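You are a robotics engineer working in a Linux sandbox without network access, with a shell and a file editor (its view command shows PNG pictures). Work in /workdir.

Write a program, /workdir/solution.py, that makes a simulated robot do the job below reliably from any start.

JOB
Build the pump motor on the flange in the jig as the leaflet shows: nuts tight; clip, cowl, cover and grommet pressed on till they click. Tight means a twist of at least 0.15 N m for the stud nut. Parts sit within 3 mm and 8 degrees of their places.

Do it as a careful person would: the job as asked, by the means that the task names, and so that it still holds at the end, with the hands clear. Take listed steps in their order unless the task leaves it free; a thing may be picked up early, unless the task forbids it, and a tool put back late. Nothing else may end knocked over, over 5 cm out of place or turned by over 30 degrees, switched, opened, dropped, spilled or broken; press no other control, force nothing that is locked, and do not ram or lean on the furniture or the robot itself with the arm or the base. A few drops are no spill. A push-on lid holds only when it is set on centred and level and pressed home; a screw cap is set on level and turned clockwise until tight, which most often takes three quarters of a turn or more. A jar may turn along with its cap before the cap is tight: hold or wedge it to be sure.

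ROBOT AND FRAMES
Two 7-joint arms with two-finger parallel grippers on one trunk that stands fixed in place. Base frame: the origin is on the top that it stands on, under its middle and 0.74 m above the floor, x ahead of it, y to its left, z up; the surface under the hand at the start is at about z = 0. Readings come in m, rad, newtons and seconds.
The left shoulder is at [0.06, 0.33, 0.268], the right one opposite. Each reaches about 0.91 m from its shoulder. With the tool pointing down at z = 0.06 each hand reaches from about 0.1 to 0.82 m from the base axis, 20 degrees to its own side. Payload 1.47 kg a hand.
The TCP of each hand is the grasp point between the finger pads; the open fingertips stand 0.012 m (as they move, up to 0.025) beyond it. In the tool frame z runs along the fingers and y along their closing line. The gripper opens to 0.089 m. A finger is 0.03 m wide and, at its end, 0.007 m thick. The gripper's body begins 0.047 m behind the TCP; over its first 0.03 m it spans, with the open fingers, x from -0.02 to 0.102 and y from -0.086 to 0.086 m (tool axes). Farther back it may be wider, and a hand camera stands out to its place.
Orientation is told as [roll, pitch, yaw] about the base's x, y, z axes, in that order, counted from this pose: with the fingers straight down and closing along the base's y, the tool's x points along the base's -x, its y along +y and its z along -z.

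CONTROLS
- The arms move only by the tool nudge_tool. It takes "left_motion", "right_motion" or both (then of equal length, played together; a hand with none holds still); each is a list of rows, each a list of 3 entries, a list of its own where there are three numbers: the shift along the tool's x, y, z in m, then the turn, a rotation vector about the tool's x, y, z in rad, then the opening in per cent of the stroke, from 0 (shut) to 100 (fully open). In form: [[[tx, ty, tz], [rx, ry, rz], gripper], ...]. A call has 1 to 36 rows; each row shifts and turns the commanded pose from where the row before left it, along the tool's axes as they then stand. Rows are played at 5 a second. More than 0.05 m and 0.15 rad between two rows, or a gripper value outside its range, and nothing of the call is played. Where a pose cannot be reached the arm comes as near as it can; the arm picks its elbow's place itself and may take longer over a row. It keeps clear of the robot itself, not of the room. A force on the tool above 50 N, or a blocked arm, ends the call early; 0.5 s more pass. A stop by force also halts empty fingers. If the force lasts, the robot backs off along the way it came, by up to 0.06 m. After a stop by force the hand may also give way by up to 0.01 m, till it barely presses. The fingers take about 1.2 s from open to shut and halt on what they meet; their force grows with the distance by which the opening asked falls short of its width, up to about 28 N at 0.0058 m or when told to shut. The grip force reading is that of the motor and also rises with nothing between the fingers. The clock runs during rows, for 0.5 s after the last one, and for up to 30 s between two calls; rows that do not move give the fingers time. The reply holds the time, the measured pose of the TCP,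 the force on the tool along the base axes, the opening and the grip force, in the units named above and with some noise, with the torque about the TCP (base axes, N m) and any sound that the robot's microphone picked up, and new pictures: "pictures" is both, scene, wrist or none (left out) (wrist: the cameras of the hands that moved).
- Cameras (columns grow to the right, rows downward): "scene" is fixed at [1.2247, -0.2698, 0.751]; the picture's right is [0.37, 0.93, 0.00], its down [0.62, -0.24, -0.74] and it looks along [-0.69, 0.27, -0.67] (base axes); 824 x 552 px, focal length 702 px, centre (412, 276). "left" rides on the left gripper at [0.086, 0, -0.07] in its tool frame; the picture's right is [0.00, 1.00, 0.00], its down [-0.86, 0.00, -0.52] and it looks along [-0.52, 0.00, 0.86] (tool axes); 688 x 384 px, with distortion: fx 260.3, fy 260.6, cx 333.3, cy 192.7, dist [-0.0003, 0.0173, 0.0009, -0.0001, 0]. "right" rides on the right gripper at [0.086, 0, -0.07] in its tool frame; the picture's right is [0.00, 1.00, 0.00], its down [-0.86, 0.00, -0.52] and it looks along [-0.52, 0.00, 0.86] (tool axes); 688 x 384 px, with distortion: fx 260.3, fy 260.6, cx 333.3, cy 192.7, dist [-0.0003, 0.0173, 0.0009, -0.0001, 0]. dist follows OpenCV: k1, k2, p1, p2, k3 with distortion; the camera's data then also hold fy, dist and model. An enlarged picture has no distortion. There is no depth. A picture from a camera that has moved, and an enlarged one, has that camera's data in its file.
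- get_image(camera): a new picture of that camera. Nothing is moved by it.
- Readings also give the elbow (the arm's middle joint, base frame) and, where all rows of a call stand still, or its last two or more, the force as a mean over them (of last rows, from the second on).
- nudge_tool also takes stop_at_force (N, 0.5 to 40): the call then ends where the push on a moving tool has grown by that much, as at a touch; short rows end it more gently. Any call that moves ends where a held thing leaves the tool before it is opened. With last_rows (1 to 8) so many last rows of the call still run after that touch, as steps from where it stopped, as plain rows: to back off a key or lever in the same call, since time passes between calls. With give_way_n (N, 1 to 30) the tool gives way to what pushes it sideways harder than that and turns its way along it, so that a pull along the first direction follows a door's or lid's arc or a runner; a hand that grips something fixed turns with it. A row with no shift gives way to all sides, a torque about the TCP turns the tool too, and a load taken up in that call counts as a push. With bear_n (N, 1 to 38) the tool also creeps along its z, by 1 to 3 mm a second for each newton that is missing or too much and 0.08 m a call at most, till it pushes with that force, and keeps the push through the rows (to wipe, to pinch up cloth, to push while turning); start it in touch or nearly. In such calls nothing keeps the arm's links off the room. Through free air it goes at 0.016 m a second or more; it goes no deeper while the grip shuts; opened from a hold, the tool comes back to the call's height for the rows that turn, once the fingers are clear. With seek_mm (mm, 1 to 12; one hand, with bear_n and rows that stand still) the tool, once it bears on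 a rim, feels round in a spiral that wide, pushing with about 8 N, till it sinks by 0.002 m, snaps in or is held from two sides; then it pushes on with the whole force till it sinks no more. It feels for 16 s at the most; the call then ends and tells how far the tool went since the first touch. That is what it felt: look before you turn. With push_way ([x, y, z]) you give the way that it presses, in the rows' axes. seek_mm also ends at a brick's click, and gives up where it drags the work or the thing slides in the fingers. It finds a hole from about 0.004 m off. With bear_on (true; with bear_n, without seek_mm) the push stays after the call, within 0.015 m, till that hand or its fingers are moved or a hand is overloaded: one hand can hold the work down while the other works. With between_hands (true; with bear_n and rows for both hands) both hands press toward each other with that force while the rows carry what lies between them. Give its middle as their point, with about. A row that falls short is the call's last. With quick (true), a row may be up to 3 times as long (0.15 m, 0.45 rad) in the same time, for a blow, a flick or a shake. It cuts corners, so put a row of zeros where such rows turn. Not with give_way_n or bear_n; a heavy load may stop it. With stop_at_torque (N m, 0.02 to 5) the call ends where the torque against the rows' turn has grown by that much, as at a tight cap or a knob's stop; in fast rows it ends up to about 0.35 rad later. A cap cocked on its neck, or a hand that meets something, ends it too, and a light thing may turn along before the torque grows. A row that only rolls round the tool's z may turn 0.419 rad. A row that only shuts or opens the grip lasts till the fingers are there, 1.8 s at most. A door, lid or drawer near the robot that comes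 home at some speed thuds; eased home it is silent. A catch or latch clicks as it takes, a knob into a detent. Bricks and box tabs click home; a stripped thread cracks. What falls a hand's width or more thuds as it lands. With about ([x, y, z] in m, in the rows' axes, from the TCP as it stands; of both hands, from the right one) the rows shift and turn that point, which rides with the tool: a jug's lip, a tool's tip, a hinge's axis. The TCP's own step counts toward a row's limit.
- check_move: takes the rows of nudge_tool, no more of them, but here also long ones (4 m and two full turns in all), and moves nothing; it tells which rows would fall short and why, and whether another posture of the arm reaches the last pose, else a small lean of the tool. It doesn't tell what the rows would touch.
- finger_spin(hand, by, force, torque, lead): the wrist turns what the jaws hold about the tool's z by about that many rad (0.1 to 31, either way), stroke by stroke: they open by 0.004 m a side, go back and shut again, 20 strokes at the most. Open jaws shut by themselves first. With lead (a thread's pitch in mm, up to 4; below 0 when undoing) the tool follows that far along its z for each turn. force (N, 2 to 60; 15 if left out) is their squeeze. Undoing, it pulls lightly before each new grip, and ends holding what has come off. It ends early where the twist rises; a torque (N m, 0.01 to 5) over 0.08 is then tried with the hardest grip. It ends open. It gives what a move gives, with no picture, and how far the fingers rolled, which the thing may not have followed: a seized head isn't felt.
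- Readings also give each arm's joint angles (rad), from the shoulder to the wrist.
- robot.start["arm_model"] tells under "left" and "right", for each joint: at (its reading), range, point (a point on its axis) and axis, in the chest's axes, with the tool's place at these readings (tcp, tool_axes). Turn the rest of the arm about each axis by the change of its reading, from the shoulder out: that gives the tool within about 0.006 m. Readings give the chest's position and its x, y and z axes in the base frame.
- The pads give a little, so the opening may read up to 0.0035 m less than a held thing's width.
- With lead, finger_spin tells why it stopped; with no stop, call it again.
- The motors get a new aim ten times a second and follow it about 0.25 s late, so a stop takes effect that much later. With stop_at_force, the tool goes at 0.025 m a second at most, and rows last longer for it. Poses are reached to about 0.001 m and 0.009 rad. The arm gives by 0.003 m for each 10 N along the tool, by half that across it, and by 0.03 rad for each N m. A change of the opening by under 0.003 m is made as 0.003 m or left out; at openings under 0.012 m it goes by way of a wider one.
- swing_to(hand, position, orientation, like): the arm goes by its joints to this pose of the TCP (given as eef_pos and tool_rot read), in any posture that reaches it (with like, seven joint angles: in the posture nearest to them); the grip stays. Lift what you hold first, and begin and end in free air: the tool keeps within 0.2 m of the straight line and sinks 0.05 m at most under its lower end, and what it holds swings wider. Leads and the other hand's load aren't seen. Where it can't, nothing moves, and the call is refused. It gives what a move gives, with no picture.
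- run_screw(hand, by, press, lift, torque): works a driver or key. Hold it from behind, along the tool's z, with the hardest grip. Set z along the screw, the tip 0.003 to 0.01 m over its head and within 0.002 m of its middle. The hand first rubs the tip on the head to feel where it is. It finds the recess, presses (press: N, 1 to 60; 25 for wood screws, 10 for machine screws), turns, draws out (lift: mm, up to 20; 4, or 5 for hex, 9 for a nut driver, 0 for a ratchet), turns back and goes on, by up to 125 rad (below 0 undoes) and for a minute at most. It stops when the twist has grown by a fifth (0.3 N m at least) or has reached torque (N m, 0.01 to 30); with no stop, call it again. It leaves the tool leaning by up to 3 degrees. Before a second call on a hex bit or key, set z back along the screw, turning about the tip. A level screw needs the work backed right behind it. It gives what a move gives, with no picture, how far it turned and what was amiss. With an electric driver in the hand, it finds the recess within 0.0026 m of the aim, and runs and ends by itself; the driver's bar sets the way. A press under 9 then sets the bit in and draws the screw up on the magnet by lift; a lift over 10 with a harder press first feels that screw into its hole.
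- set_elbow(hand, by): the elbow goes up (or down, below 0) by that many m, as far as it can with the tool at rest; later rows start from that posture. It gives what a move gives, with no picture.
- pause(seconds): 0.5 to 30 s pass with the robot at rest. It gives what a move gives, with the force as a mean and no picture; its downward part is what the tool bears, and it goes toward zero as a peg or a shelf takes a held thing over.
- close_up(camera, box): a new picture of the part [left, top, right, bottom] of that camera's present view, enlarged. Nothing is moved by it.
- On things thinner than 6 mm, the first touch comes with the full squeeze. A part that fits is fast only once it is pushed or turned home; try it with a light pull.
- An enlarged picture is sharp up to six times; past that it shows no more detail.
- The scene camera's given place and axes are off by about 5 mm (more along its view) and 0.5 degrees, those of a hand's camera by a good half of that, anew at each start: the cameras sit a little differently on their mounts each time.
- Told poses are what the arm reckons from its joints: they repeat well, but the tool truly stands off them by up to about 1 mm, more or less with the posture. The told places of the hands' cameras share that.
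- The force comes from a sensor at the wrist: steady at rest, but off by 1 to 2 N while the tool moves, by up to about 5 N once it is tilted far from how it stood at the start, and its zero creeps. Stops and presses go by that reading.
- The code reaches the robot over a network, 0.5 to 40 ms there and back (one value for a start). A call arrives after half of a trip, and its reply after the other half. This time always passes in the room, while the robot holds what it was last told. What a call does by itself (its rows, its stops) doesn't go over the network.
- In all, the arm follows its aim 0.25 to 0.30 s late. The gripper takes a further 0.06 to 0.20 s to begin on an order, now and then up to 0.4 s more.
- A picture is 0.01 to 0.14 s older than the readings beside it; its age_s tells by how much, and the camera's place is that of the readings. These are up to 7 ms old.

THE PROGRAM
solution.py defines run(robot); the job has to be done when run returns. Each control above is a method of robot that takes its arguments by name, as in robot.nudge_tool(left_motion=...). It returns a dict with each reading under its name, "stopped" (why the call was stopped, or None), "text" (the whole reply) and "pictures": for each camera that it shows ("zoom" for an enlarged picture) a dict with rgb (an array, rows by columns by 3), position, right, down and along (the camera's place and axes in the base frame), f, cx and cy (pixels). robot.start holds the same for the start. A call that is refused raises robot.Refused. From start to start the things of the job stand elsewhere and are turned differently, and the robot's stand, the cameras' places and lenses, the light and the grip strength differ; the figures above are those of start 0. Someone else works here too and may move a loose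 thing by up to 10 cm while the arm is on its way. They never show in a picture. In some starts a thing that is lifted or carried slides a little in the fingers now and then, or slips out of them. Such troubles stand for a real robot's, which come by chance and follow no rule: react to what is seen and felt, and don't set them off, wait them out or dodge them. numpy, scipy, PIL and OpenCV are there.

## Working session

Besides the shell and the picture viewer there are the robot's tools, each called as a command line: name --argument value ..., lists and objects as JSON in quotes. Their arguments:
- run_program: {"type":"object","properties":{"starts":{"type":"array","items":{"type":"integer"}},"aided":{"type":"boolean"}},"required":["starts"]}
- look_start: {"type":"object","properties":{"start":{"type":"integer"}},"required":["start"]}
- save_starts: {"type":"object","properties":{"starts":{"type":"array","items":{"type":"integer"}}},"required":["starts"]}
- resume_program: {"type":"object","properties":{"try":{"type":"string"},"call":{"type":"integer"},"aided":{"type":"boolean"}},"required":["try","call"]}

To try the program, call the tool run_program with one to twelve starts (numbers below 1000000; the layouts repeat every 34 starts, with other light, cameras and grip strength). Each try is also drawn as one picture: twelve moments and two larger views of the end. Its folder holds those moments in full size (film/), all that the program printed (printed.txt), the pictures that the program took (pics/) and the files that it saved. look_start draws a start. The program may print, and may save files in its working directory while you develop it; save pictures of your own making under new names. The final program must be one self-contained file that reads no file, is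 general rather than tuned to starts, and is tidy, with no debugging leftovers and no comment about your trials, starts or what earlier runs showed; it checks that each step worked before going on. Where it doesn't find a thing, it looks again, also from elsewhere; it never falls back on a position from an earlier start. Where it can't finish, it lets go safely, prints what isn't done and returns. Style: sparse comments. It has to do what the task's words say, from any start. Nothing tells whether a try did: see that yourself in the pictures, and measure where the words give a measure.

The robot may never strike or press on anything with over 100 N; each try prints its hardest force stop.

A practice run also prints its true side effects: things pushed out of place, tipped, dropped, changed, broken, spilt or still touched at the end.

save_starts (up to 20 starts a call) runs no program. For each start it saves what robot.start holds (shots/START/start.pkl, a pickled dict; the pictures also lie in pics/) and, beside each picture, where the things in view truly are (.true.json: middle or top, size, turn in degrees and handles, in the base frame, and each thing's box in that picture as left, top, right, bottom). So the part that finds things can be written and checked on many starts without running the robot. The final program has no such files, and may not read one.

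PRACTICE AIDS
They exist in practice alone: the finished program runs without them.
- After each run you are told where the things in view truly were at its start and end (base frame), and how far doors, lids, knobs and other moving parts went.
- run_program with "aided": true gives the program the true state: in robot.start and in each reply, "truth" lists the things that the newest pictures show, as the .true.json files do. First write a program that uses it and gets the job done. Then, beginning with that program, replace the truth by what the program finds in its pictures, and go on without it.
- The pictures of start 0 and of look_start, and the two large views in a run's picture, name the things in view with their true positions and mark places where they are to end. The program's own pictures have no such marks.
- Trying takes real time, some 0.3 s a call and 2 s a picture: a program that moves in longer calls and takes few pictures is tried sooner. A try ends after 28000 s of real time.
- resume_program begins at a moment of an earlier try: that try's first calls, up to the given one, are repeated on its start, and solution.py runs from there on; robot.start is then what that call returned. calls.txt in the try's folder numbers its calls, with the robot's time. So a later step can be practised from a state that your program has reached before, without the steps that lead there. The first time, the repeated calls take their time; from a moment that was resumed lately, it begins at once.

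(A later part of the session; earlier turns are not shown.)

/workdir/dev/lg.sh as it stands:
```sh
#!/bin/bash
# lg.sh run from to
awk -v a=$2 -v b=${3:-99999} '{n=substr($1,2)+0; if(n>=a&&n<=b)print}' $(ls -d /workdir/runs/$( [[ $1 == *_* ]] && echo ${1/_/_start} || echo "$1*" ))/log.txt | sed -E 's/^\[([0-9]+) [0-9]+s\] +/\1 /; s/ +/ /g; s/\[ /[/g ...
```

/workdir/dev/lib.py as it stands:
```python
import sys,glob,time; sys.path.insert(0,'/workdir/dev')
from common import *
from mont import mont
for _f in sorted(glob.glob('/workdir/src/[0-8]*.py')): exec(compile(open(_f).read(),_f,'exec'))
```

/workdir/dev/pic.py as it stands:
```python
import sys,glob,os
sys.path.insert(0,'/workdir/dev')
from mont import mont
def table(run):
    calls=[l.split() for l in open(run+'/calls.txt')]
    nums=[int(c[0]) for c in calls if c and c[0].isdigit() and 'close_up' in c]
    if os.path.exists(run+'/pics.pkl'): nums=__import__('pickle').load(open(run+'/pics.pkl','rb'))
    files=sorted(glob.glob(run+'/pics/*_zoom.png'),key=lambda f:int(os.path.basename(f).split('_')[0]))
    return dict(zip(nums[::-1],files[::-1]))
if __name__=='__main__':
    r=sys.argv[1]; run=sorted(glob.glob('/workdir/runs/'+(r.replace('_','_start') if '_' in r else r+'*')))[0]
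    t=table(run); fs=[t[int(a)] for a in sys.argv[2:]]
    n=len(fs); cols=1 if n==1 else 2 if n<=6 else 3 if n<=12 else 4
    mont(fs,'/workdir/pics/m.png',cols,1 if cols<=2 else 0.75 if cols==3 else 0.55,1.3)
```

```bash
cd /workdir && W=165 dev/lg.sh 029_7 645 703 | sed -E 's/ w [0-9.]+\/[0-9]+N//' | awk 'NR<34 || NR>52'; python3 dev/ov.py 029_7 mate:stator held:connector 700
```

```text
645 held connector 0.61 0 [-0.24 0.95 -0.01] [0. -0. -0.43]
646 l t 1195.3 p [407.8 -16.6 59.1] err [0.22 0.16 -0.3] a [-0.2 0.1 -0.1] F [1.2 -0.6 0.] T [0.09 0.17 0.]
647 l t 1196.1 p [407.6 -16.5 66.8] err [0.02 0.26 -0.6] a [-0.2 0.1 -0.1] F [1.2 -0.5 -0.1] T [0.07 0.17 0.01]
648 held connector 0.61 0 [-0.14 0.24 -0.2] [0.18 0.1 -0.14]
648 slide 0.76 swing 0.07
649 l t 1197.5 p [407.8 -16.9 102.4] err [0.22 -0.14 -0.25] a [-0. 0.3 -0.1] F [1. -0.5 0.1] T [0.06 0.13 0.]
649 insert connector camera -90.65 merit 3.19
650 l t 1199.6 p [386.1 -32.5 103.] err [-0.28 -0.23 0.64] a [-0.2 0.2 0.1] F [1.1 -0.4 0.2] T [0.04 0.15 0.]
651 l t 1203.2 p [513.3 -5.4 158.9] err [0.67 0.19 0.28] a [0.2 -0.3 0.1] F [1. -0.3 0.1] T [0.02 0.14 0.01]
652 jig 0.58 [0.39 0.37 0.12] -0.01
653 mate stator 0.47 [0.01 -0.79 42. 11.54 -55.73 90.] -0.6
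654 held connector 0.61 0 [0.29 -0.17 -0.14] [0.38 0.06 -0.1]
654 slide 0.66 swing 0.39
655 l t 1204.7 p [515.3 -6.4 154.1] err [2.56 -0.34 14.51] a [0. -0.2 0.] F [-4.1 4. 21.7] T [0.4 0.5 0.]
656 l t 1206.0 p [515.7 -6.5 153.6] err [2.96 -0.44 37.81] a [-0.1 -0.4 0.] F [0.8 0.1 1.4] T [0.07 0.14 0.] TOUCH4
657 l t 1206.7 p [515.7 -6.7 153.7] err [2.99 -2.16 17.49] a [-0.2 -0.4 0.1] F [-2.1 3. 24.] T [0.31 0.46 0.]
658 l t 1207.5 p [516. -6.9 153.5] err [3.69 -2.98 21.62] a [-0.4 -0.5 0.] F [-3.5 2.7 29.3] T [0.32 0.57 0.01]
659 l t 1208.2 p [516.4 -8.7 152.6] err [4.78 -4.67 23.47] a [-0.5 -0.7 -0.] F [-2.4 1.3 31.3] T [0.35 0.54 0.02]
660 l t 1209.0 p [516.5 -9.9 151.4] err [4.91 -4.85 23.28] a [-0.5 -0.7 -0.1] F [-2.9 0.7 31.3] T [0.39 0.59 0.03]
661 l t 1209.7 p [515.3 -6.1 132.9] err [4.08 0.4 5.8] a [-0.1 -0.7 -0.] F [3.5 1.1 7.3] T [0.16 0.17 0.]
662 l t 1210.5 p [515.3 -6.2 132.8] err [4.56 -1.94 18.69] a [-0.1 -0.6 -0.] F [-0.8 3.2 25.3] T [0.4 0.47 0.02]
663 l t 1211.3 p [515.4 -6.2 132.8] err [4.39 -2.9 22.82] a [-0.1 -0.4 -0.1] F [-4.6 4.6 32.1] T [0.49 0.63 0.07]
664 l t 1212.0 p [515.4 -6.2 132.8] err [4.81 -3.38 24.08] a [-0. -0.5 -0.2] F [-4. 4.3 34.3] T [0.51 0.67 -0.14]
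665 l t 1212.8 p [515.5 -6.2 132.8] err [4.71 -3.5 23.69] a [-0.2 -0.3 0.2] F [-5. 3.2 34.5] T [0.54 0.67 0.2]
666 l t 1213.5 p [515.6 -6.2 132.8] err [5.24 -2.77 23.2] a [-0.1 -0.4 -0.3] F [-3.5 3.9 32.9] T [0.5 0.59 -0.15]
667 l t 1214.3 p [515.5 -6.2 132.8] err [5.01 -2.91 23.63] a [-0. -0.6 0.4] F [-3.8 3.8 32.9] T [0.46 0.6 -0.02]
668 l t 1215.6 p [515.8 -6.2 132.8] err [0.3 0. 0.] a [0.2 -0.1 0.4] F [1.5 -0.1 0.5] T [0.04 0.12 0.01]
668 lowered 0 [15.01 -55.78 86.2] release 69.2
669 l t 1216.8 p [515.8 -6.1 132.8] err [0.3 0.1 0.] a [0.3 -0.1 -0.2] F [1. -0.2 0.2] T [0.02 0.13 0.01]
670 l t 1217.8 p [515.5 -6.1 156.9] err [0. 0.1 0.25] a [0.2 -0.1 -0.2] F [1.2 -0.4 0.6] T [0.06 0.17 0.01]
671 l t 1218.9 p [515.7 -6.5 197.1] err [0.2 -0.3 0.5] a [0.2 -0.1 -0.2] F [1.2 -0.4 0.] T [0.04 0.17 0.01]
672 l t 1220.4 p [515.8 -6.6 196.9] err [0.3 -0.4 0.3] a [0.3 -0.1 -0.2] F [1.2 -0.3 0.1] T [0.03 0.17 0.01]
673 l t 1221.3 p [512.9 -5.2 237.9] err [0.36 -0.26 0.47] a [0. 0.1 -0.] F [1.1 -0.4 0.4] T [0.05 0.14 0.01]
692 l t 1241.4 p [514.4 -19.9 181.8] err [0.61 -0.01 0.34] a [0.1 0.1 -0.] F [1. -0.4 0.3] T [0.05 0.12 0.01]
694 l t 1243.3 p [546.1 -20.6 175.1] err [0.28 0.03 0.16] a [0. -0.1 -0.1] F [1. -0.2 0.2] T [0.04 0.11 0.04]
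695 examine connector [512.55 -4.94 91.46] score 0.5 [516.46 -1.9 109.04] lean 0.21 bottom 90.37
695 shift connector left tilt 0.21 14 18.77
696 l t 1258.1 p [546.1 -20.5 175.2] err [0.28 0.13 0.26] a [-0.1 -0.1 -0.2] F [1.1 -0.4 0.1] T [0.06 0.13 0.03]
697 l t 1260.2 p [516.8 -2.3 203.6] err [0.37 -0.43 1.02] a [0.1 0. -0.1] F [1.4 -0.6 0.4] T [0.09 0.18 0.01]
698 confirm connector 0.68 [516.59 -1.88 90.31] moved [0.09 0.07 0.19] 0.2
699 l t 1261.7 p [516.3 -1.5 159.2] err [-0.31 0.36 -1.49] a [0.2 0.1 -0.1] F [0.9 -0.5 0.1] T [0.07 0.13 0.01]
700 confirm connector 0.61 [516.5 -2.09 90.48] moved [-0.09 -0.22 0.17] 0.5
701 l t 1262.9 p [516.8 -2.3 161.3] err [0.22 -0.18 0.38] a [-0.3 0.1 0.2] F [1.5 -0.4 0.] T [0.07 0.2 0.02]
702 l t 1265.2 p [517.3 -2.3 132.9] err [0.72 -0.18 10.72] a [-0.2 0.1 0.3] F [0.6 0. 1.5] T [0.05 0.21 0.] TOUCH1
702 TROUBLE the left hand met something on its way
703 l t 1266.7 p [516.4 -2.3 196.2] err [-0.9 0. -0.55] a [-0.1 -0.2 0.] F [1.2 -0.5 0.] T [0.07 0.17 0.]
```

View /workdir/pics/m.png

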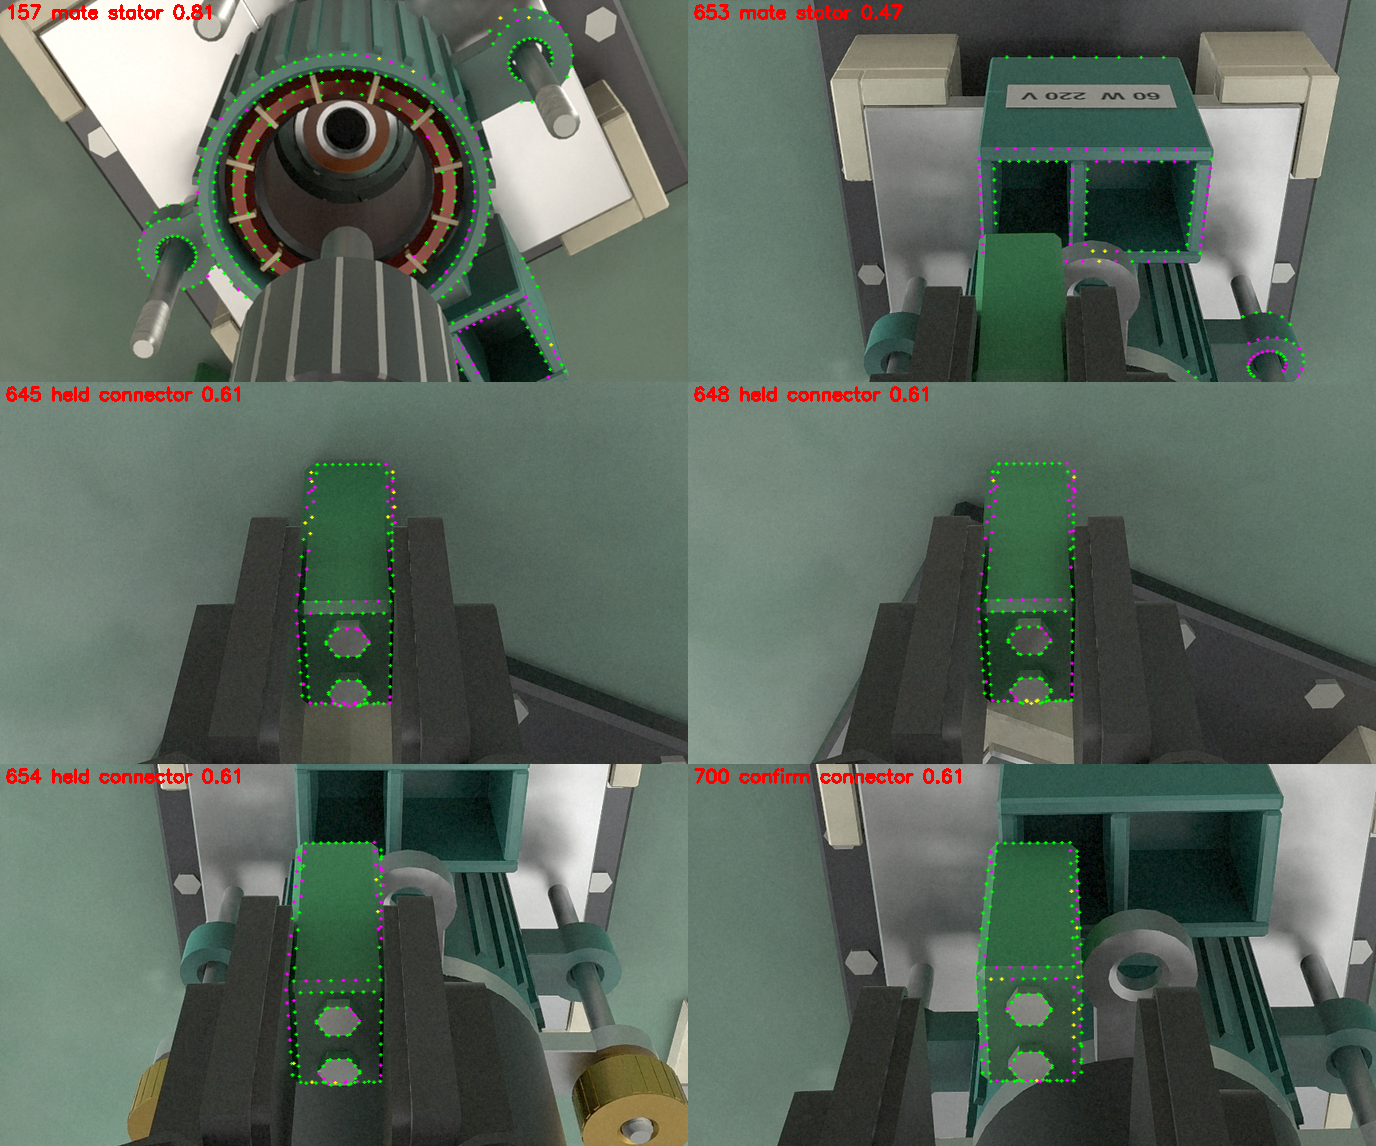

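```bash
cd /workdir && grep -h "shield" runs/029_start7/log.txt | cut -c1-150; W=150 dev/lg.sh 029_8 630 660 | sed -E 's/ T \[[^]]*\]//'; python3 dev/ov.py 029_8 651 660 684 741 749 750; cp pics/m.png pics/m2.png;  python3 dev/ov.py 029_7 confirm:shield held:shield
```

```text
[43 55s]   try shield 0.65
[44 56s]   confirm shield 0.04 [ 897.35 -414.05   -0.06] moved [ 2.57  6.07 -0.06] -3.1
[47 59s]   try shield 0.54
[48 60s]   confirm shield 0.03 [ 506.98 -402.56   -0.05] moved [ 6.4  -2.44 -0.05] 0.7
[57 70s]   try shield 0.63
[58 71s]   confirm shield 0.51 [717.59 157.4   -0.03] moved [ 1.04  6.04 -0.03] 5.7
[256 371s] take shield left tilt 0.0 54.4 13.26 0.05
[261 377s]   confirm shield 0.71 [717.92 157.54  -0.13] moved [ 0.34  0.14 -0.1 ] 0.0
[263 379s]   confirm shield 0.63 [717.77 157.73  -0.2 ] moved [-0.16  0.19 -0.07] -0.1
[267 384s]   held shield 0.61 0 [-0.19  0.55 -0.03] [ 0.   -0.    0.06]
[270 386s]   held shield 0.74 0 [ 0.02 -0.14 -0.15] [ 0.16  0.12 -0.09]
[271 388s] insert shield camera -135.4 merit 6.45
[273 390s] TROUBLE the shield slipped out of the left hand
[274 395s]   hunt shield [(0.81, 649, 134, 10), (0.76, 567, 80, 15), (0.56, 1091, 16, 5), (0.54, 953, 17, 29)]
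[281 428s] examine shield [649.41 134.41  10.15] score 0.65 [646.87 134.89   9.95] lean 0.39 bottom -0.12
[281 428s] take shield left tilt 0.0 54.4 14.8 0.05
[284 443s]   confirm shield 0.71 [649.31 122.76  -0.09] moved [ 0.19  0.2  -0.09] -0.0
[286 445s]   confirm shield 0.66 [649.25 122.62  -0.22] moved [-0.06 -0.14 -0.13] 0.0
[290 450s]   held shield 0.74 0 [ 0.17 -0.05 -0.03] [0.   0.   0.15]
[293 453s]   held shield 0.75 0 [ 0.07  0.01 -0.53] [-0.11  0.12  0.01]
[295 455s] TROUBLE the shield slipped out of the left hand
[296 457s]   hunt shield [(0.75, 649, 109, 9), (0.7, 568, 19, 13)]
[303 486s] examine shield [649.21 109.39   8.77] score 0.52 [654.43 108.59   9.84] lean 0.24 bottom -0.18
[303 487s] take shield left tilt 0.0 54.4 14.2 0.05
[306 501s]   confirm shield 0.53 [652.07 120.62  -0.03] moved [-0.06 -0.3  -0.03] 0.0
[308 503s]   confirm shield 0.53 [652.2  120.84  -0.08] moved [ 0.13  0.23 -0.05] 0.0
[312 506s]   held shield 0.68 0 [ 0.05 -0.08 -0.03] [-0.   -0.    0.11]
[315 509s]   held shield 0.68 0 [-0.5   0.4  -0.26] [-0.1  -0.06 -0.07]
[316 510s] insert shield camera -45.09 merit 5.98
[320 520s]   held shield 0.69 0 [ 0.16  0.02 -0.16] [ 0.05  0.05 -0.06]
[332 548s]   pressed shield 96.33 -> 96.23 of 96 force 9.3 []
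630 r t 1220.9 p [387.7 -177.4 195.8] err [-0.5 -0.9 0.35] a [0. -0. -0.1] F [0.6 -0.3 -0.8] w 0.0/23N
630 take connector right tilt 0.0 14 10.55 0.04
631 l t 1222.3 p [384.5 229.8 420.4] err [0.25 0.61 0.27] a [-0. -0.1 0.] F [0. -0.2 -0.3] w 0.0/23N
632 l t 1223.7 p [279.6 330. 370.4] err [-0.19 0. 0.41] a [-0.2 0. 0.1] F [0.2 0.1 0.] w 0.0/23N
633 r t 1224.8 p [387.2 -176.9 246.1] err [-0.08 0.15 0.56] a [0. -0.1 -0.1] F [0.6 -1. -0.6] w 0.0/22N
634 r t 1226.9 p [188.7 -37.8 81.9] err [-0.85 0.24 -0.61] a [-0.2 -0.2 -0.] F [0.6 -0.8 -0.7] w 0.0/22N
635 r t 1228.1 p [189.1 -38.4 82.] err [-0.45 -0.36 -0.51] a [-0.1 0. 0.] F [0.7 -0.8 -0.6] w 26.0/0N
636 confirm connector 0.65 [190.15 -38.54 0.32] moved [0.6 -0.5 0.17] 0.1
637 r t 1229.1 p [190.5 -38.5 71.3] err [0.35 0.04 0.61] a [0. -0. -0.] F [0.6 -1. -0.7] w 26.0/0N
638 confirm connector 0.65 [190.13 -38.68 0.49] moved [-0.02 -0.14 0.17] -0.0
639 r t 1230.1 p [190.4 -38.6 71.5] err [0.27 0.08 0.64] a [-0. -0. 0.] F [0.7 -0.9 -0.8] w 26.0/0N
640 r t 1231.6 p [189.6 -38.7 46.6] err [-0.53 -0.02 -0.82] a [-0. -0. 0.] F [0.7 -0.8 -0.5] w 26.0/0N
641 r t 1233.2 p [189.6 -38.8 46.6] err [-0.53 -0.12 -0.82] a [-0. -0. 0.] F [0.7 -0.7 -0.6] w 14.1/28N
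642 held connector 0.66 0 [-0.05 -0.72 -0.01] [-0. 0. 0.53]
643 r t 1234.6 p [189.9 -37.8 58.9] err [-0.23 0.88 -0.52] a [-0. -0. 0.] F [0.8 -1. -0.9] w 14.1/28N
644 r t 1235.4 p [189.9 -38.5 66.7] err [-0.23 0.18 -0.72] a [-0. -0. 0.] F [0.8 -0.7 -0.8] w 14.1/28N
645 held connector 0.73 0 [0.1 0.12 -0.25] [-0.7 0.05 -0.35]
645 slide 1.22 swing 0.7
646 r t 1236.6 p [189.8 -38.6 100.9] err [-0.33 0.08 -0.85] a [-0. -0. 0.] F [0.8 -0.8 -0.7] w 14.1/28N
646 insert connector camera -89.8 merit 1.72
647 r t 1240.6 p [357.8 -223. 271.6] err [-0.12 -0.03 0.45] a [-0.2 0.2 -0.] F [0.9 -0.8 -1.1] w 14.1/29N
648 r t 1241.5 p [357.9 -223.5 220.9] err [-0.02 -0.53 -0.29] a [-0.2 0.2 -0.] F [0.8 -0.7 -1.1] w 14.1/28N
649 r t 1242.9 p [358. -222.8 157.7] err [-0.1 0.24 0.19] a [-0.1 -0.3 0.3] F [0.6 -0.9 -0.5] w 14.1/28N
650 jig 0.86 [-0.2 -0.67 0.52] 0.12
651 mate stator 0.55 [0.05 -0.08 41.99 12.24 -54.86 90.07] 0.09
652 held connector 0.7 0 [0.26 0.38 0.12] [0.04 0.06 -0.01]
652 slide 1.11 swing 0.67
653 r t 1244.1 p [358.8 -223.4 139.5] err [0.49 0.59 0.34] a [0.3 -0.3 -0.2] F [1.2 -1. -1.] w 14.1/28N
654 r t 1245.6 p [359.1 -223.1 136.4] err [0.79 0.89 20.04] a [0.3 -0.4 -0.2] F [0.9 -0.8 -0.1] w 14.1/28N TOUCH5
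655 r t 1246.4 p [358.9 -223.2 136.3] err [1.32 0.36 3.6] a [0.2 -0.2 -0.] F [0.2 -1.3 7.] w 14.1/28N
656 r t 1247.2 p [359. -223.3 136.3] err [2.64 0.68 5.91] a [0.2 -0.2 0.3] F [1.2 -1.1 9.9] w 14.1/28N
657 r t 1247.9 p [359. -223.3 136.3] err [2.86 0.79 6.49] a [0.2 -0.2 0.3] F [0.7 -1.1 10.2] w 14.1/28N
658 r t 1248.7 p [358.7 -223.3 136.5] err [-0.3 0. 0.2] a [-0. 0.4 0.3] F [0.5 -0.9 -0.1] w 14.1/28N
658 lowered 0 [11.83 -53.96 90.34] release 70.2
659 r t 1249.4 p [358.1 -223.6 138.5] err [-0.9 -0.3 -0.8] a [-0. 0.4 0.4] F [0.8 -0.8 -0.9] w 14.1/28N
660 held connector 0.69 0 [-0.42 -0.17 -0.42] [0.19 -0.08 -0.14]
660 slide 1.39 swing 0.47
```

View /workdir/pics/m.png

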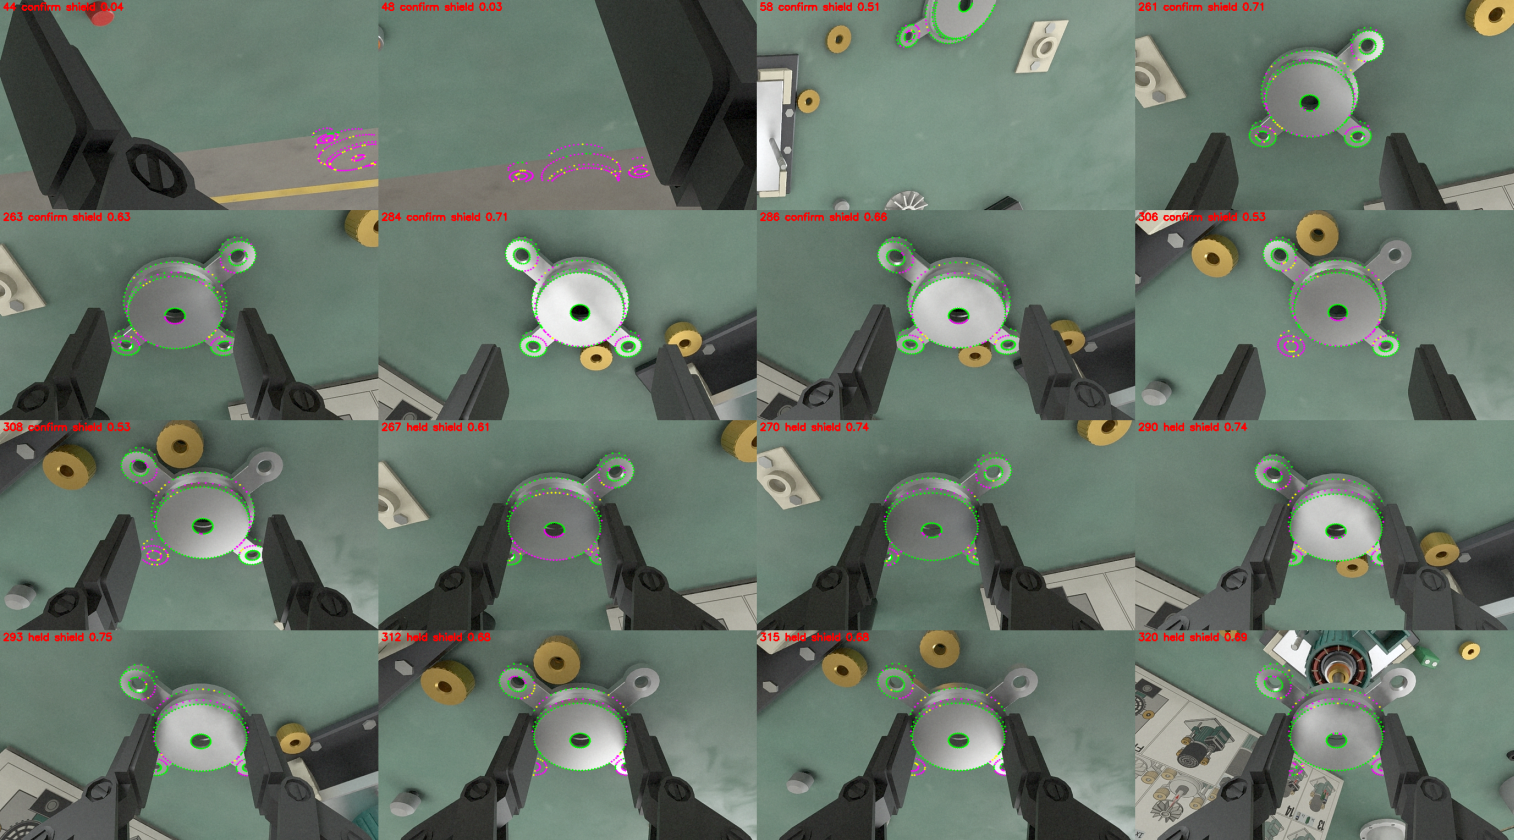

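View /workdir/pics/m2.png

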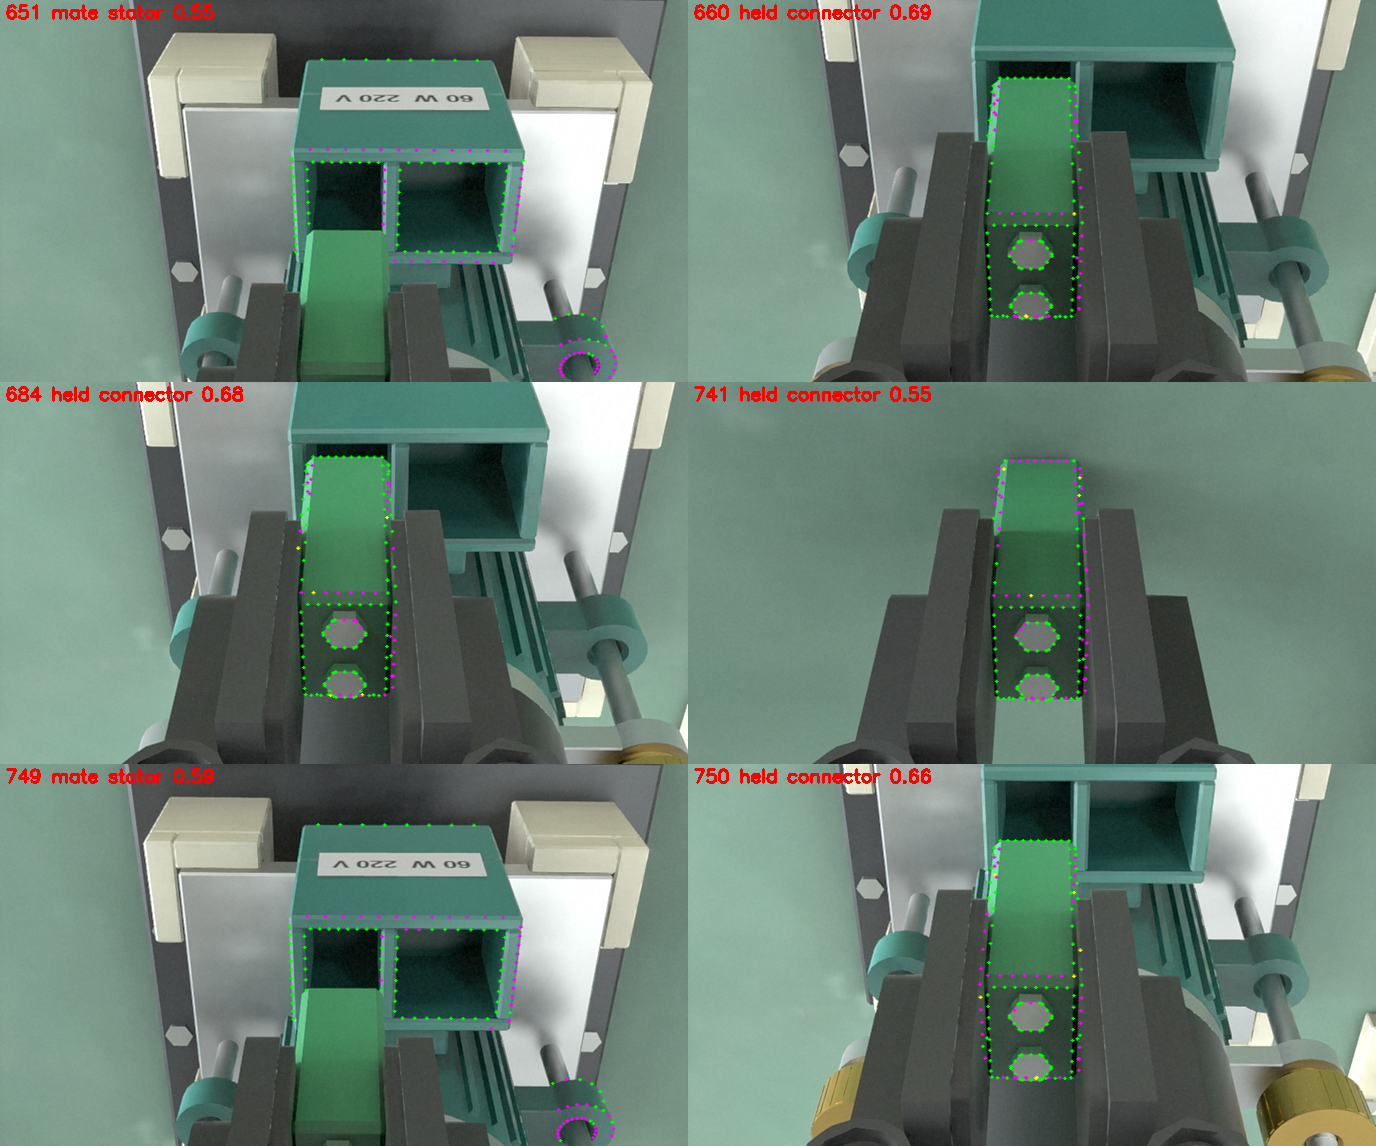

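```bash
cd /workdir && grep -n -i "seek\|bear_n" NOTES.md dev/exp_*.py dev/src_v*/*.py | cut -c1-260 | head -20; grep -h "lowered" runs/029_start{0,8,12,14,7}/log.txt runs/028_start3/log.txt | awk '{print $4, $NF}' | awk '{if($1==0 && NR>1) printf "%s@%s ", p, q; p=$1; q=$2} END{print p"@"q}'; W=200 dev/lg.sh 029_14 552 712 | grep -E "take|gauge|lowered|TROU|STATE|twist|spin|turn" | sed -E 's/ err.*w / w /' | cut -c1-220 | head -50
```

```text
0@44 0@42 0@12 0@96 0@104 0@96 0@108 0@108 0@108 0@116 0@116 0@124 0@136.7 0@108 0@69.2 0@76.3 4@86 0@106 0@43 0@42 0@12 0@96 0@104 0@96 0@108 0@108 0@108 0@116 0@124 0@136.7 0@108 8@70.2 0@69.2 0@75.3 8@86 0@106 0@43 0@42 0@12 0@96 0@104 0@96 0@108 0@108 0@108 0@116 0@124 0@44 0@42 0@12 0@96 0@104 0@96 0@108 0@108 0@45 0@42 0@12 0@96 0@104 0@96 0@108 0@108 0@116 0@124 0@136.7 0@108 0@69.2 0@44 0@42 0@12 0@96 0@104 0@96 0@108 0@108 0@108 0@116 0@124 0@136.7 0@108 0@69 0@75 4@86 0@106
552 STATE 6 call 552 t 759.9
553 take nut right tilt 0.0 22.2 14.93 0.06
581 lowered 0 [46.93 -0.44 113.33] release 108
588 gauge 0.86 [46.59 0.33 113.58] was 113.33
592 gauge 0.67 [45.76 0.37 111.53] was 110.08
596 gauge 0.54 [45.66 0.02 109.32] was 109.28
600 gauge 0.67 [45.64 0.28 108.12] was 107.68
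600 STATE 7 call 600 t 951.2
601 take nut right tilt 0.0 22.2 14.6 0.06
626 lowered 0 [-46.88 0.82 113.74] release 108
633 gauge 0.86 [-46.37 0.64 113.63] was 113.75
636 r t 1044.3 p [356.8 -74.4 144.7] w 32.5/0N T [0.04 0.01 -0.02] fingers rolled: 11.257 strokes: 6 stopped: it turns too hard, or the stroke
637 gauge 0.97 [-46.6 0.37 112.43] was 111.73
640 r t 1081.5 p [356.9 -74.3 145.] w 32.5/0N T [0.05 0.03 -0.01] fingers rolled: 4.032 strokes: 5 stopped: the twist at the wrist rose to the
641 gauge 0.97 [-46.48 0.55 111.51] was 112.03
644 r t 1094.9 p [356.2 -73.9 144.8] w 32.5/0N T [0.06 0.05 -0.01] fingers rolled: 0.017 strokes: 2 stopped: the twist at the wrist rose to the t
645 gauge 0.94 [-46.48 0.67 111.8] was 111.83
648 r t 1108.4 p [356.7 -75.1 144.6] w 32.5/0N T [0.03 0.04 0.] fingers rolled: 0.035 strokes: 2 stopped: the twist at the wrist rose to the to
649 gauge 0.93 [-46.38 0.68 112.] was 111.63
652 r t 1123.5 p [356.5 -73.5 145.8] w 32.5/0N T [0.02 0.03 -0.01] fingers rolled: 0.297 strokes: 2 stopped: the twist at the wrist rose to the 
653 gauge 0.62 [-46.03 0.4 112.4] was 112.83
656 r t 1145.2 p [356.4 -75.3 145.9] w 32.5/0N T [-0.01 0.02 -0.01] fingers rolled: 0.017 strokes: 2 stopped: the twist at the wrist rose to t
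657 gauge 0.78 [-45.67 -0.41 111.46] was 112.93
660 r t 1159.7 p [356.6 -74. 144.7] w 32.5/0N T [0.04 0. 0.] fingers rolled: 0.367 strokes: 2 stopped: the twist at the wrist rose to the torque
661 gauge 0.81 [-46.07 -0.29 111.38] was 111.73
664 r t 1186.7 p [356.4 -74.3 143.9] w 32.5/0N T [0.07 0.01 -0.01] fingers rolled: 3.019 strokes: 4 stopped: the twist at the wrist rose to the to
665 TROUBLE the nut is not home
677 gauge 0.33 [-46.25 0.66 111.46] was 111.59
680 r t 1218.8 p [356.1 -73.9 144.1] w 32.5/0N T [0.05 0.02 0.] fingers rolled: 0.017 strokes: 2 stopped: the twist at the wrist rose to the torq
681 gauge 0.92 [-46.59 0.33 111.23] was 111.13
684 r t 1231.8 p [357. -74.8 144.3] w 32.5/0N T [0.03 0.04 0.] fingers rolled: 0.017 strokes: 2 stopped: the twist at the wrist rose to the torq
685 gauge 0.96 [-46.64 0.35 111.3] was 111.33
688 r t 1245.4 p [356.4 -74.2 144.3] w 32.5/0N T [0.06 0. 0.] fingers rolled: 0.017 strokes: 2 stopped: the twist at the wrist rose to the torque 
689 gauge 0.95 [-46.53 0.47 111.05] was 111.33
692 r t 1258.8 p [355.7 -73.2 144.2] w 32.5/0N T [0.07 0.03 -0.01] fingers rolled: 0.017 strokes: 2 stopped: the twist at the wrist rose to th
693 gauge 0.93 [-46.53 0.47 111.22] was 111.23
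696 r t 1272.2 p [356.3 -74.3 144.1] w 32.5/0N T [0.01 0.01 0.] fingers rolled: 0.017 strokes: 2 stopped: the twist at the wrist rose to the to
697 gauge 0.9 [-46.49 0.59 111.12] was 111.13
700 r t 1285.7 p [356.4 -74.5 144.1] w 32.5/0N T [0.06 0.01 0.01] fingers rolled: 0.017 strokes: 2 stopped: the twist at the wrist rose to the tor
701 gauge 0.92 [-46.49 0.82 111.44] was 111.13
704 r t 1310.7 p [356.6 -74.2 143.6] w 32.8/0N T [0.06 0.02 0.02] fingers rolled: 0.925 strokes: 3 stopped: the twist at the wrist rose to the 
705 gauge 0.82 [-45.91 -0.32 111.23] was 110.63
708 r t 1328.5 p [356.6 -74.3 144.4] w 32.5/0N T [0.07 0.05 0.01] fingers rolled: 0.89 strokes: 2 stopped: the twist at the wrist rose to the torq
709 TROUBLE the nut is not home
```

```bash
cd /workdir && for r in 14 0 8 7; do echo "== $r"; grep -E "rolled|gauge|pressed shield|STATE (6|7|8|9|10) " runs/029_start$r/log.txt | head -$([ $r = 14 ] && echo 14 || echo 30) | sed -E 's/^\[([0-9]+) [0-9]+s\] +/\1 /; s/ +/ /g; s/ t [0-9.]+ p \[[^]]* ([0-9.]+) ?\].*fingers rolled:/ z\1 rolled/; s/the twist at the wrist rose to the torque/TWIST/' | cut -c1-120 | paste -sd'|' | sed 's/|[0-9]* STATE/\nSTATE/g' | cut -c1-900; done; python3 dev/ov.py 029_14 592 596 600 633 637 641
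```

```text
== 14
551 pressed shield 101.34 -> 95.54 of 96 force 28.1 []
STATE 6 call 552 t 759.9|588 gauge 0.86 [ 46.59 0.33 113.58] was 113.33|591 r z143.2 rolled 20.071 strokes: 7|592 gauge 0.67 [ 45.76 0.37 111.53] was 110.08|595 r z142.4 rolled 15.708 strokes: 6|596 gauge 0.54 [ 45.66 0.02 109.32] was 109.28|599 r z140.8 rolled 5.777 strokes: 3|600 gauge 0.67 [ 45.64 0.28 108.12] was 107.68
STATE 7 call 600 t 951.2|633 gauge 0.86 [-46.37 0.64 113.63] was 113.75|636 r z144.7 rolled 11.257 strokes: 6 stopped: it turns too hard, or the strokes slip, at about 0.18 N m|637 gauge 0.97 [-46.6 0.37 112.43] was 111.73|640 r z145. rolled 4.032 strokes: 5 stopped: TWIST asked for
== 0
283 pressed shield 96.3 -> 96.2 of 96 force 9.1 []
STATE 6 call 284 t 304.0|329 gauge 0.79 [ 46.35 -0.31 114.01] was 113.3|332 l z143.6 rolled 16.232 strokes: 6|333 gauge 0.84 [ 46.17 -0.49 111.67] was 110.85|336 l z141.8 rolled 16.057 strokes: 6|337 gauge 0.83 [ 46.06 -0.57 109.27] was 109.05|340 l z140.9 rolled 5.533 strokes: 3|341 gauge 0.9 [ 46.15 -0.68 108.07] was 108.15
STATE 7 call 341 t 506.7|372 gauge 0.8 [-45.84 -0.28 113.4 ] was 113.46|375 l z142.7 rolled 16.232 strokes: 6|376 gauge 0.82 [-46.3 -0.76 111.21] was 109.37|379 l z143.2 rolled 15.708 strokes: 6|380 gauge 0.84 [-46.32 -0.15 108.49] was 109.87|383 l z141.4 rolled 9.442 strokes: 7|384 gauge 0.87 [-46.24 0.1 107.92] was 108.07|387 l z141.3 rolled 10.263 strokes: 7|388 gauge 0.91 [-46.76 0.16 107.43] was 107.97|391 l z141.1 rolled 0.017 strokes: 2 stopped: TWIST asked for|392 gauge 0.88 [-46.62 0.09 107.58] was 107.77
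STATE 8 call 392 t 809.2|397 gauge 0.42 [ 46.01 -0.31 108.5 ] was 108.07|400 l z141.6 rolled 0.489 strokes: 2 stopped: TWIST asked for|401 gauge 0.81 [ 45.34 -0.07 107.56] was 108.27
STATE 9 call 401 t 830.6|437 gauge 0.88 [ -0.81 46.49 113.92] was 113.59|440 l z143.5 rolled 17.628 strokes: 7|441 gauge 0.87 [ -0.4 46.65 110.94] was 110.51|444 l z142. rolled 15.708 strokes: 6
== 8
321 pressed shield 95.7 -> 95.7 of 96 force 8.9 []
STATE 6 call 322 t 440.4|359 gauge 0.87 [ 45.72 -0.51 113.67] was 112.69|362 r z144. rolled 17.628 strokes: 7|363 gauge 0.78 [ 46.41 0.23 110.41] was 110.59|366 r z141.5 rolled 12.619 strokes: 6|367 gauge 0.72 [ 46.09 -0.25 109.28] was 108.09|370 r z142.2 rolled 5.515 strokes: 3|371 gauge 0.84 [ 46.04 0.36 107.71] was 108.79
STATE 7 call 371 t 619.5|404 gauge 0.87 [-46.27 0.19 113.7 ] was 113.22|407 r z144.5 rolled 17.453 strokes: 7|408 gauge 0.81 [-45.57 0.25 110.83] was 111.28|411 r z140.9 rolled 16.406 strokes: 6|412 gauge 0.67 [-45.64 -0.05 108.69] was 107.68|415 r z141.3 rolled 4.503 strokes: 4 stopped: TWIST asked for|416 gauge 0.83 [-46.35 0.1 107.53] was 108.08
STATE 8 call 416 t 812.8|420 gauge 0.83 [ 45.71 0.07 107.87] was 107.7|423 r z140.8 rolled 2.67 strokes: 5 stopped: TWIST asked for|424 gauge 0.82 [ 46.39 -0.16 107.88] was 107.58
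STATE 9 call 424 t 856.0|461 gauge 0.7 [ -0.21 45.75 113.36] was 112.22|464 r z144.4 rolled 19.024 strokes: 7|465 gauge 0.85 [ -0.22 46.55 110.56] was 111.03|468 r z142.7 rolled 15.708 strokes: 6|469 gauge 0.8 [ -0.4 46.5 108.33] was 109.33|472 r z140.9 rolled 3.194 strokes: 4 stopped: TWIST asked for|473 gauge 0.81 [ -0.66 46.17 107.34] was 107.53
STATE 10 call 473 t 1053.6
== 7
332 pressed shield 96.33 -> 96.23 of 96 force 9.3 []
STATE 6 call 333 t 401.4|368 gauge 0.81 [ 45.53 0.71 114.6 ] was 113.79|371 l z144.1 rolled 19.548 strokes: 7|372 gauge 0.74 [ 46.15 0.32 110.79] was 111.59|375 l z142.3 rolled 15.01 strokes: 6|376 gauge 0.89 [ 45.9 0.34 108.69] was 109.79
STATE 7 call 376 t 560.3|403 gauge 0.39 [-45.96 -0.11 115.09] was 115.35|406 l z145.1 rolled 16.232 strokes: 6|407 gauge 0.89 [-45.77 -0.63 112.03] was 112.79|410 l z143.2 rolled 15.708 strokes: 6|411 gauge 0.89 [-45.75 -0.64 109.58] was 110.89|414 l z140.6 rolled 6.737 strokes: 5 stopped: TWIST asked for|415 gauge 0.9 [-46.49 -0.66 108.29] was 108.29
STATE 8 call 415 t 758.0|421 gauge 0.87 [ 45.73 -0.55 109.24] was 108.69|424 l z141.8 rolled 4.171 strokes: 4 stopped: TWIST asked for|425 gauge 0.92 [ 45.63 0.17 108.37] was 109.49
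STATE 9 call 425 t 791.6|456 gauge 0.9 [ -0.07 46.46 114.14] was 113.55|459 l z144.3 rolled 17.628 strokes: 7|460 gauge 0.87 [ 0.33 46.04 111.08] was 111.46|463 l z141.2 rolled 15.708 strokes: 6|464 gauge 0.87 [ 0.43 46.15 108.56] was 108.36|467 l z141.4 rolled 4.032 strokes: 4 stopped: TWIST asked for|468 gauge 0.84 [ 0.09 46.06 107.6 ] was 108.56
STATE 10 call 468 t 993.6
```

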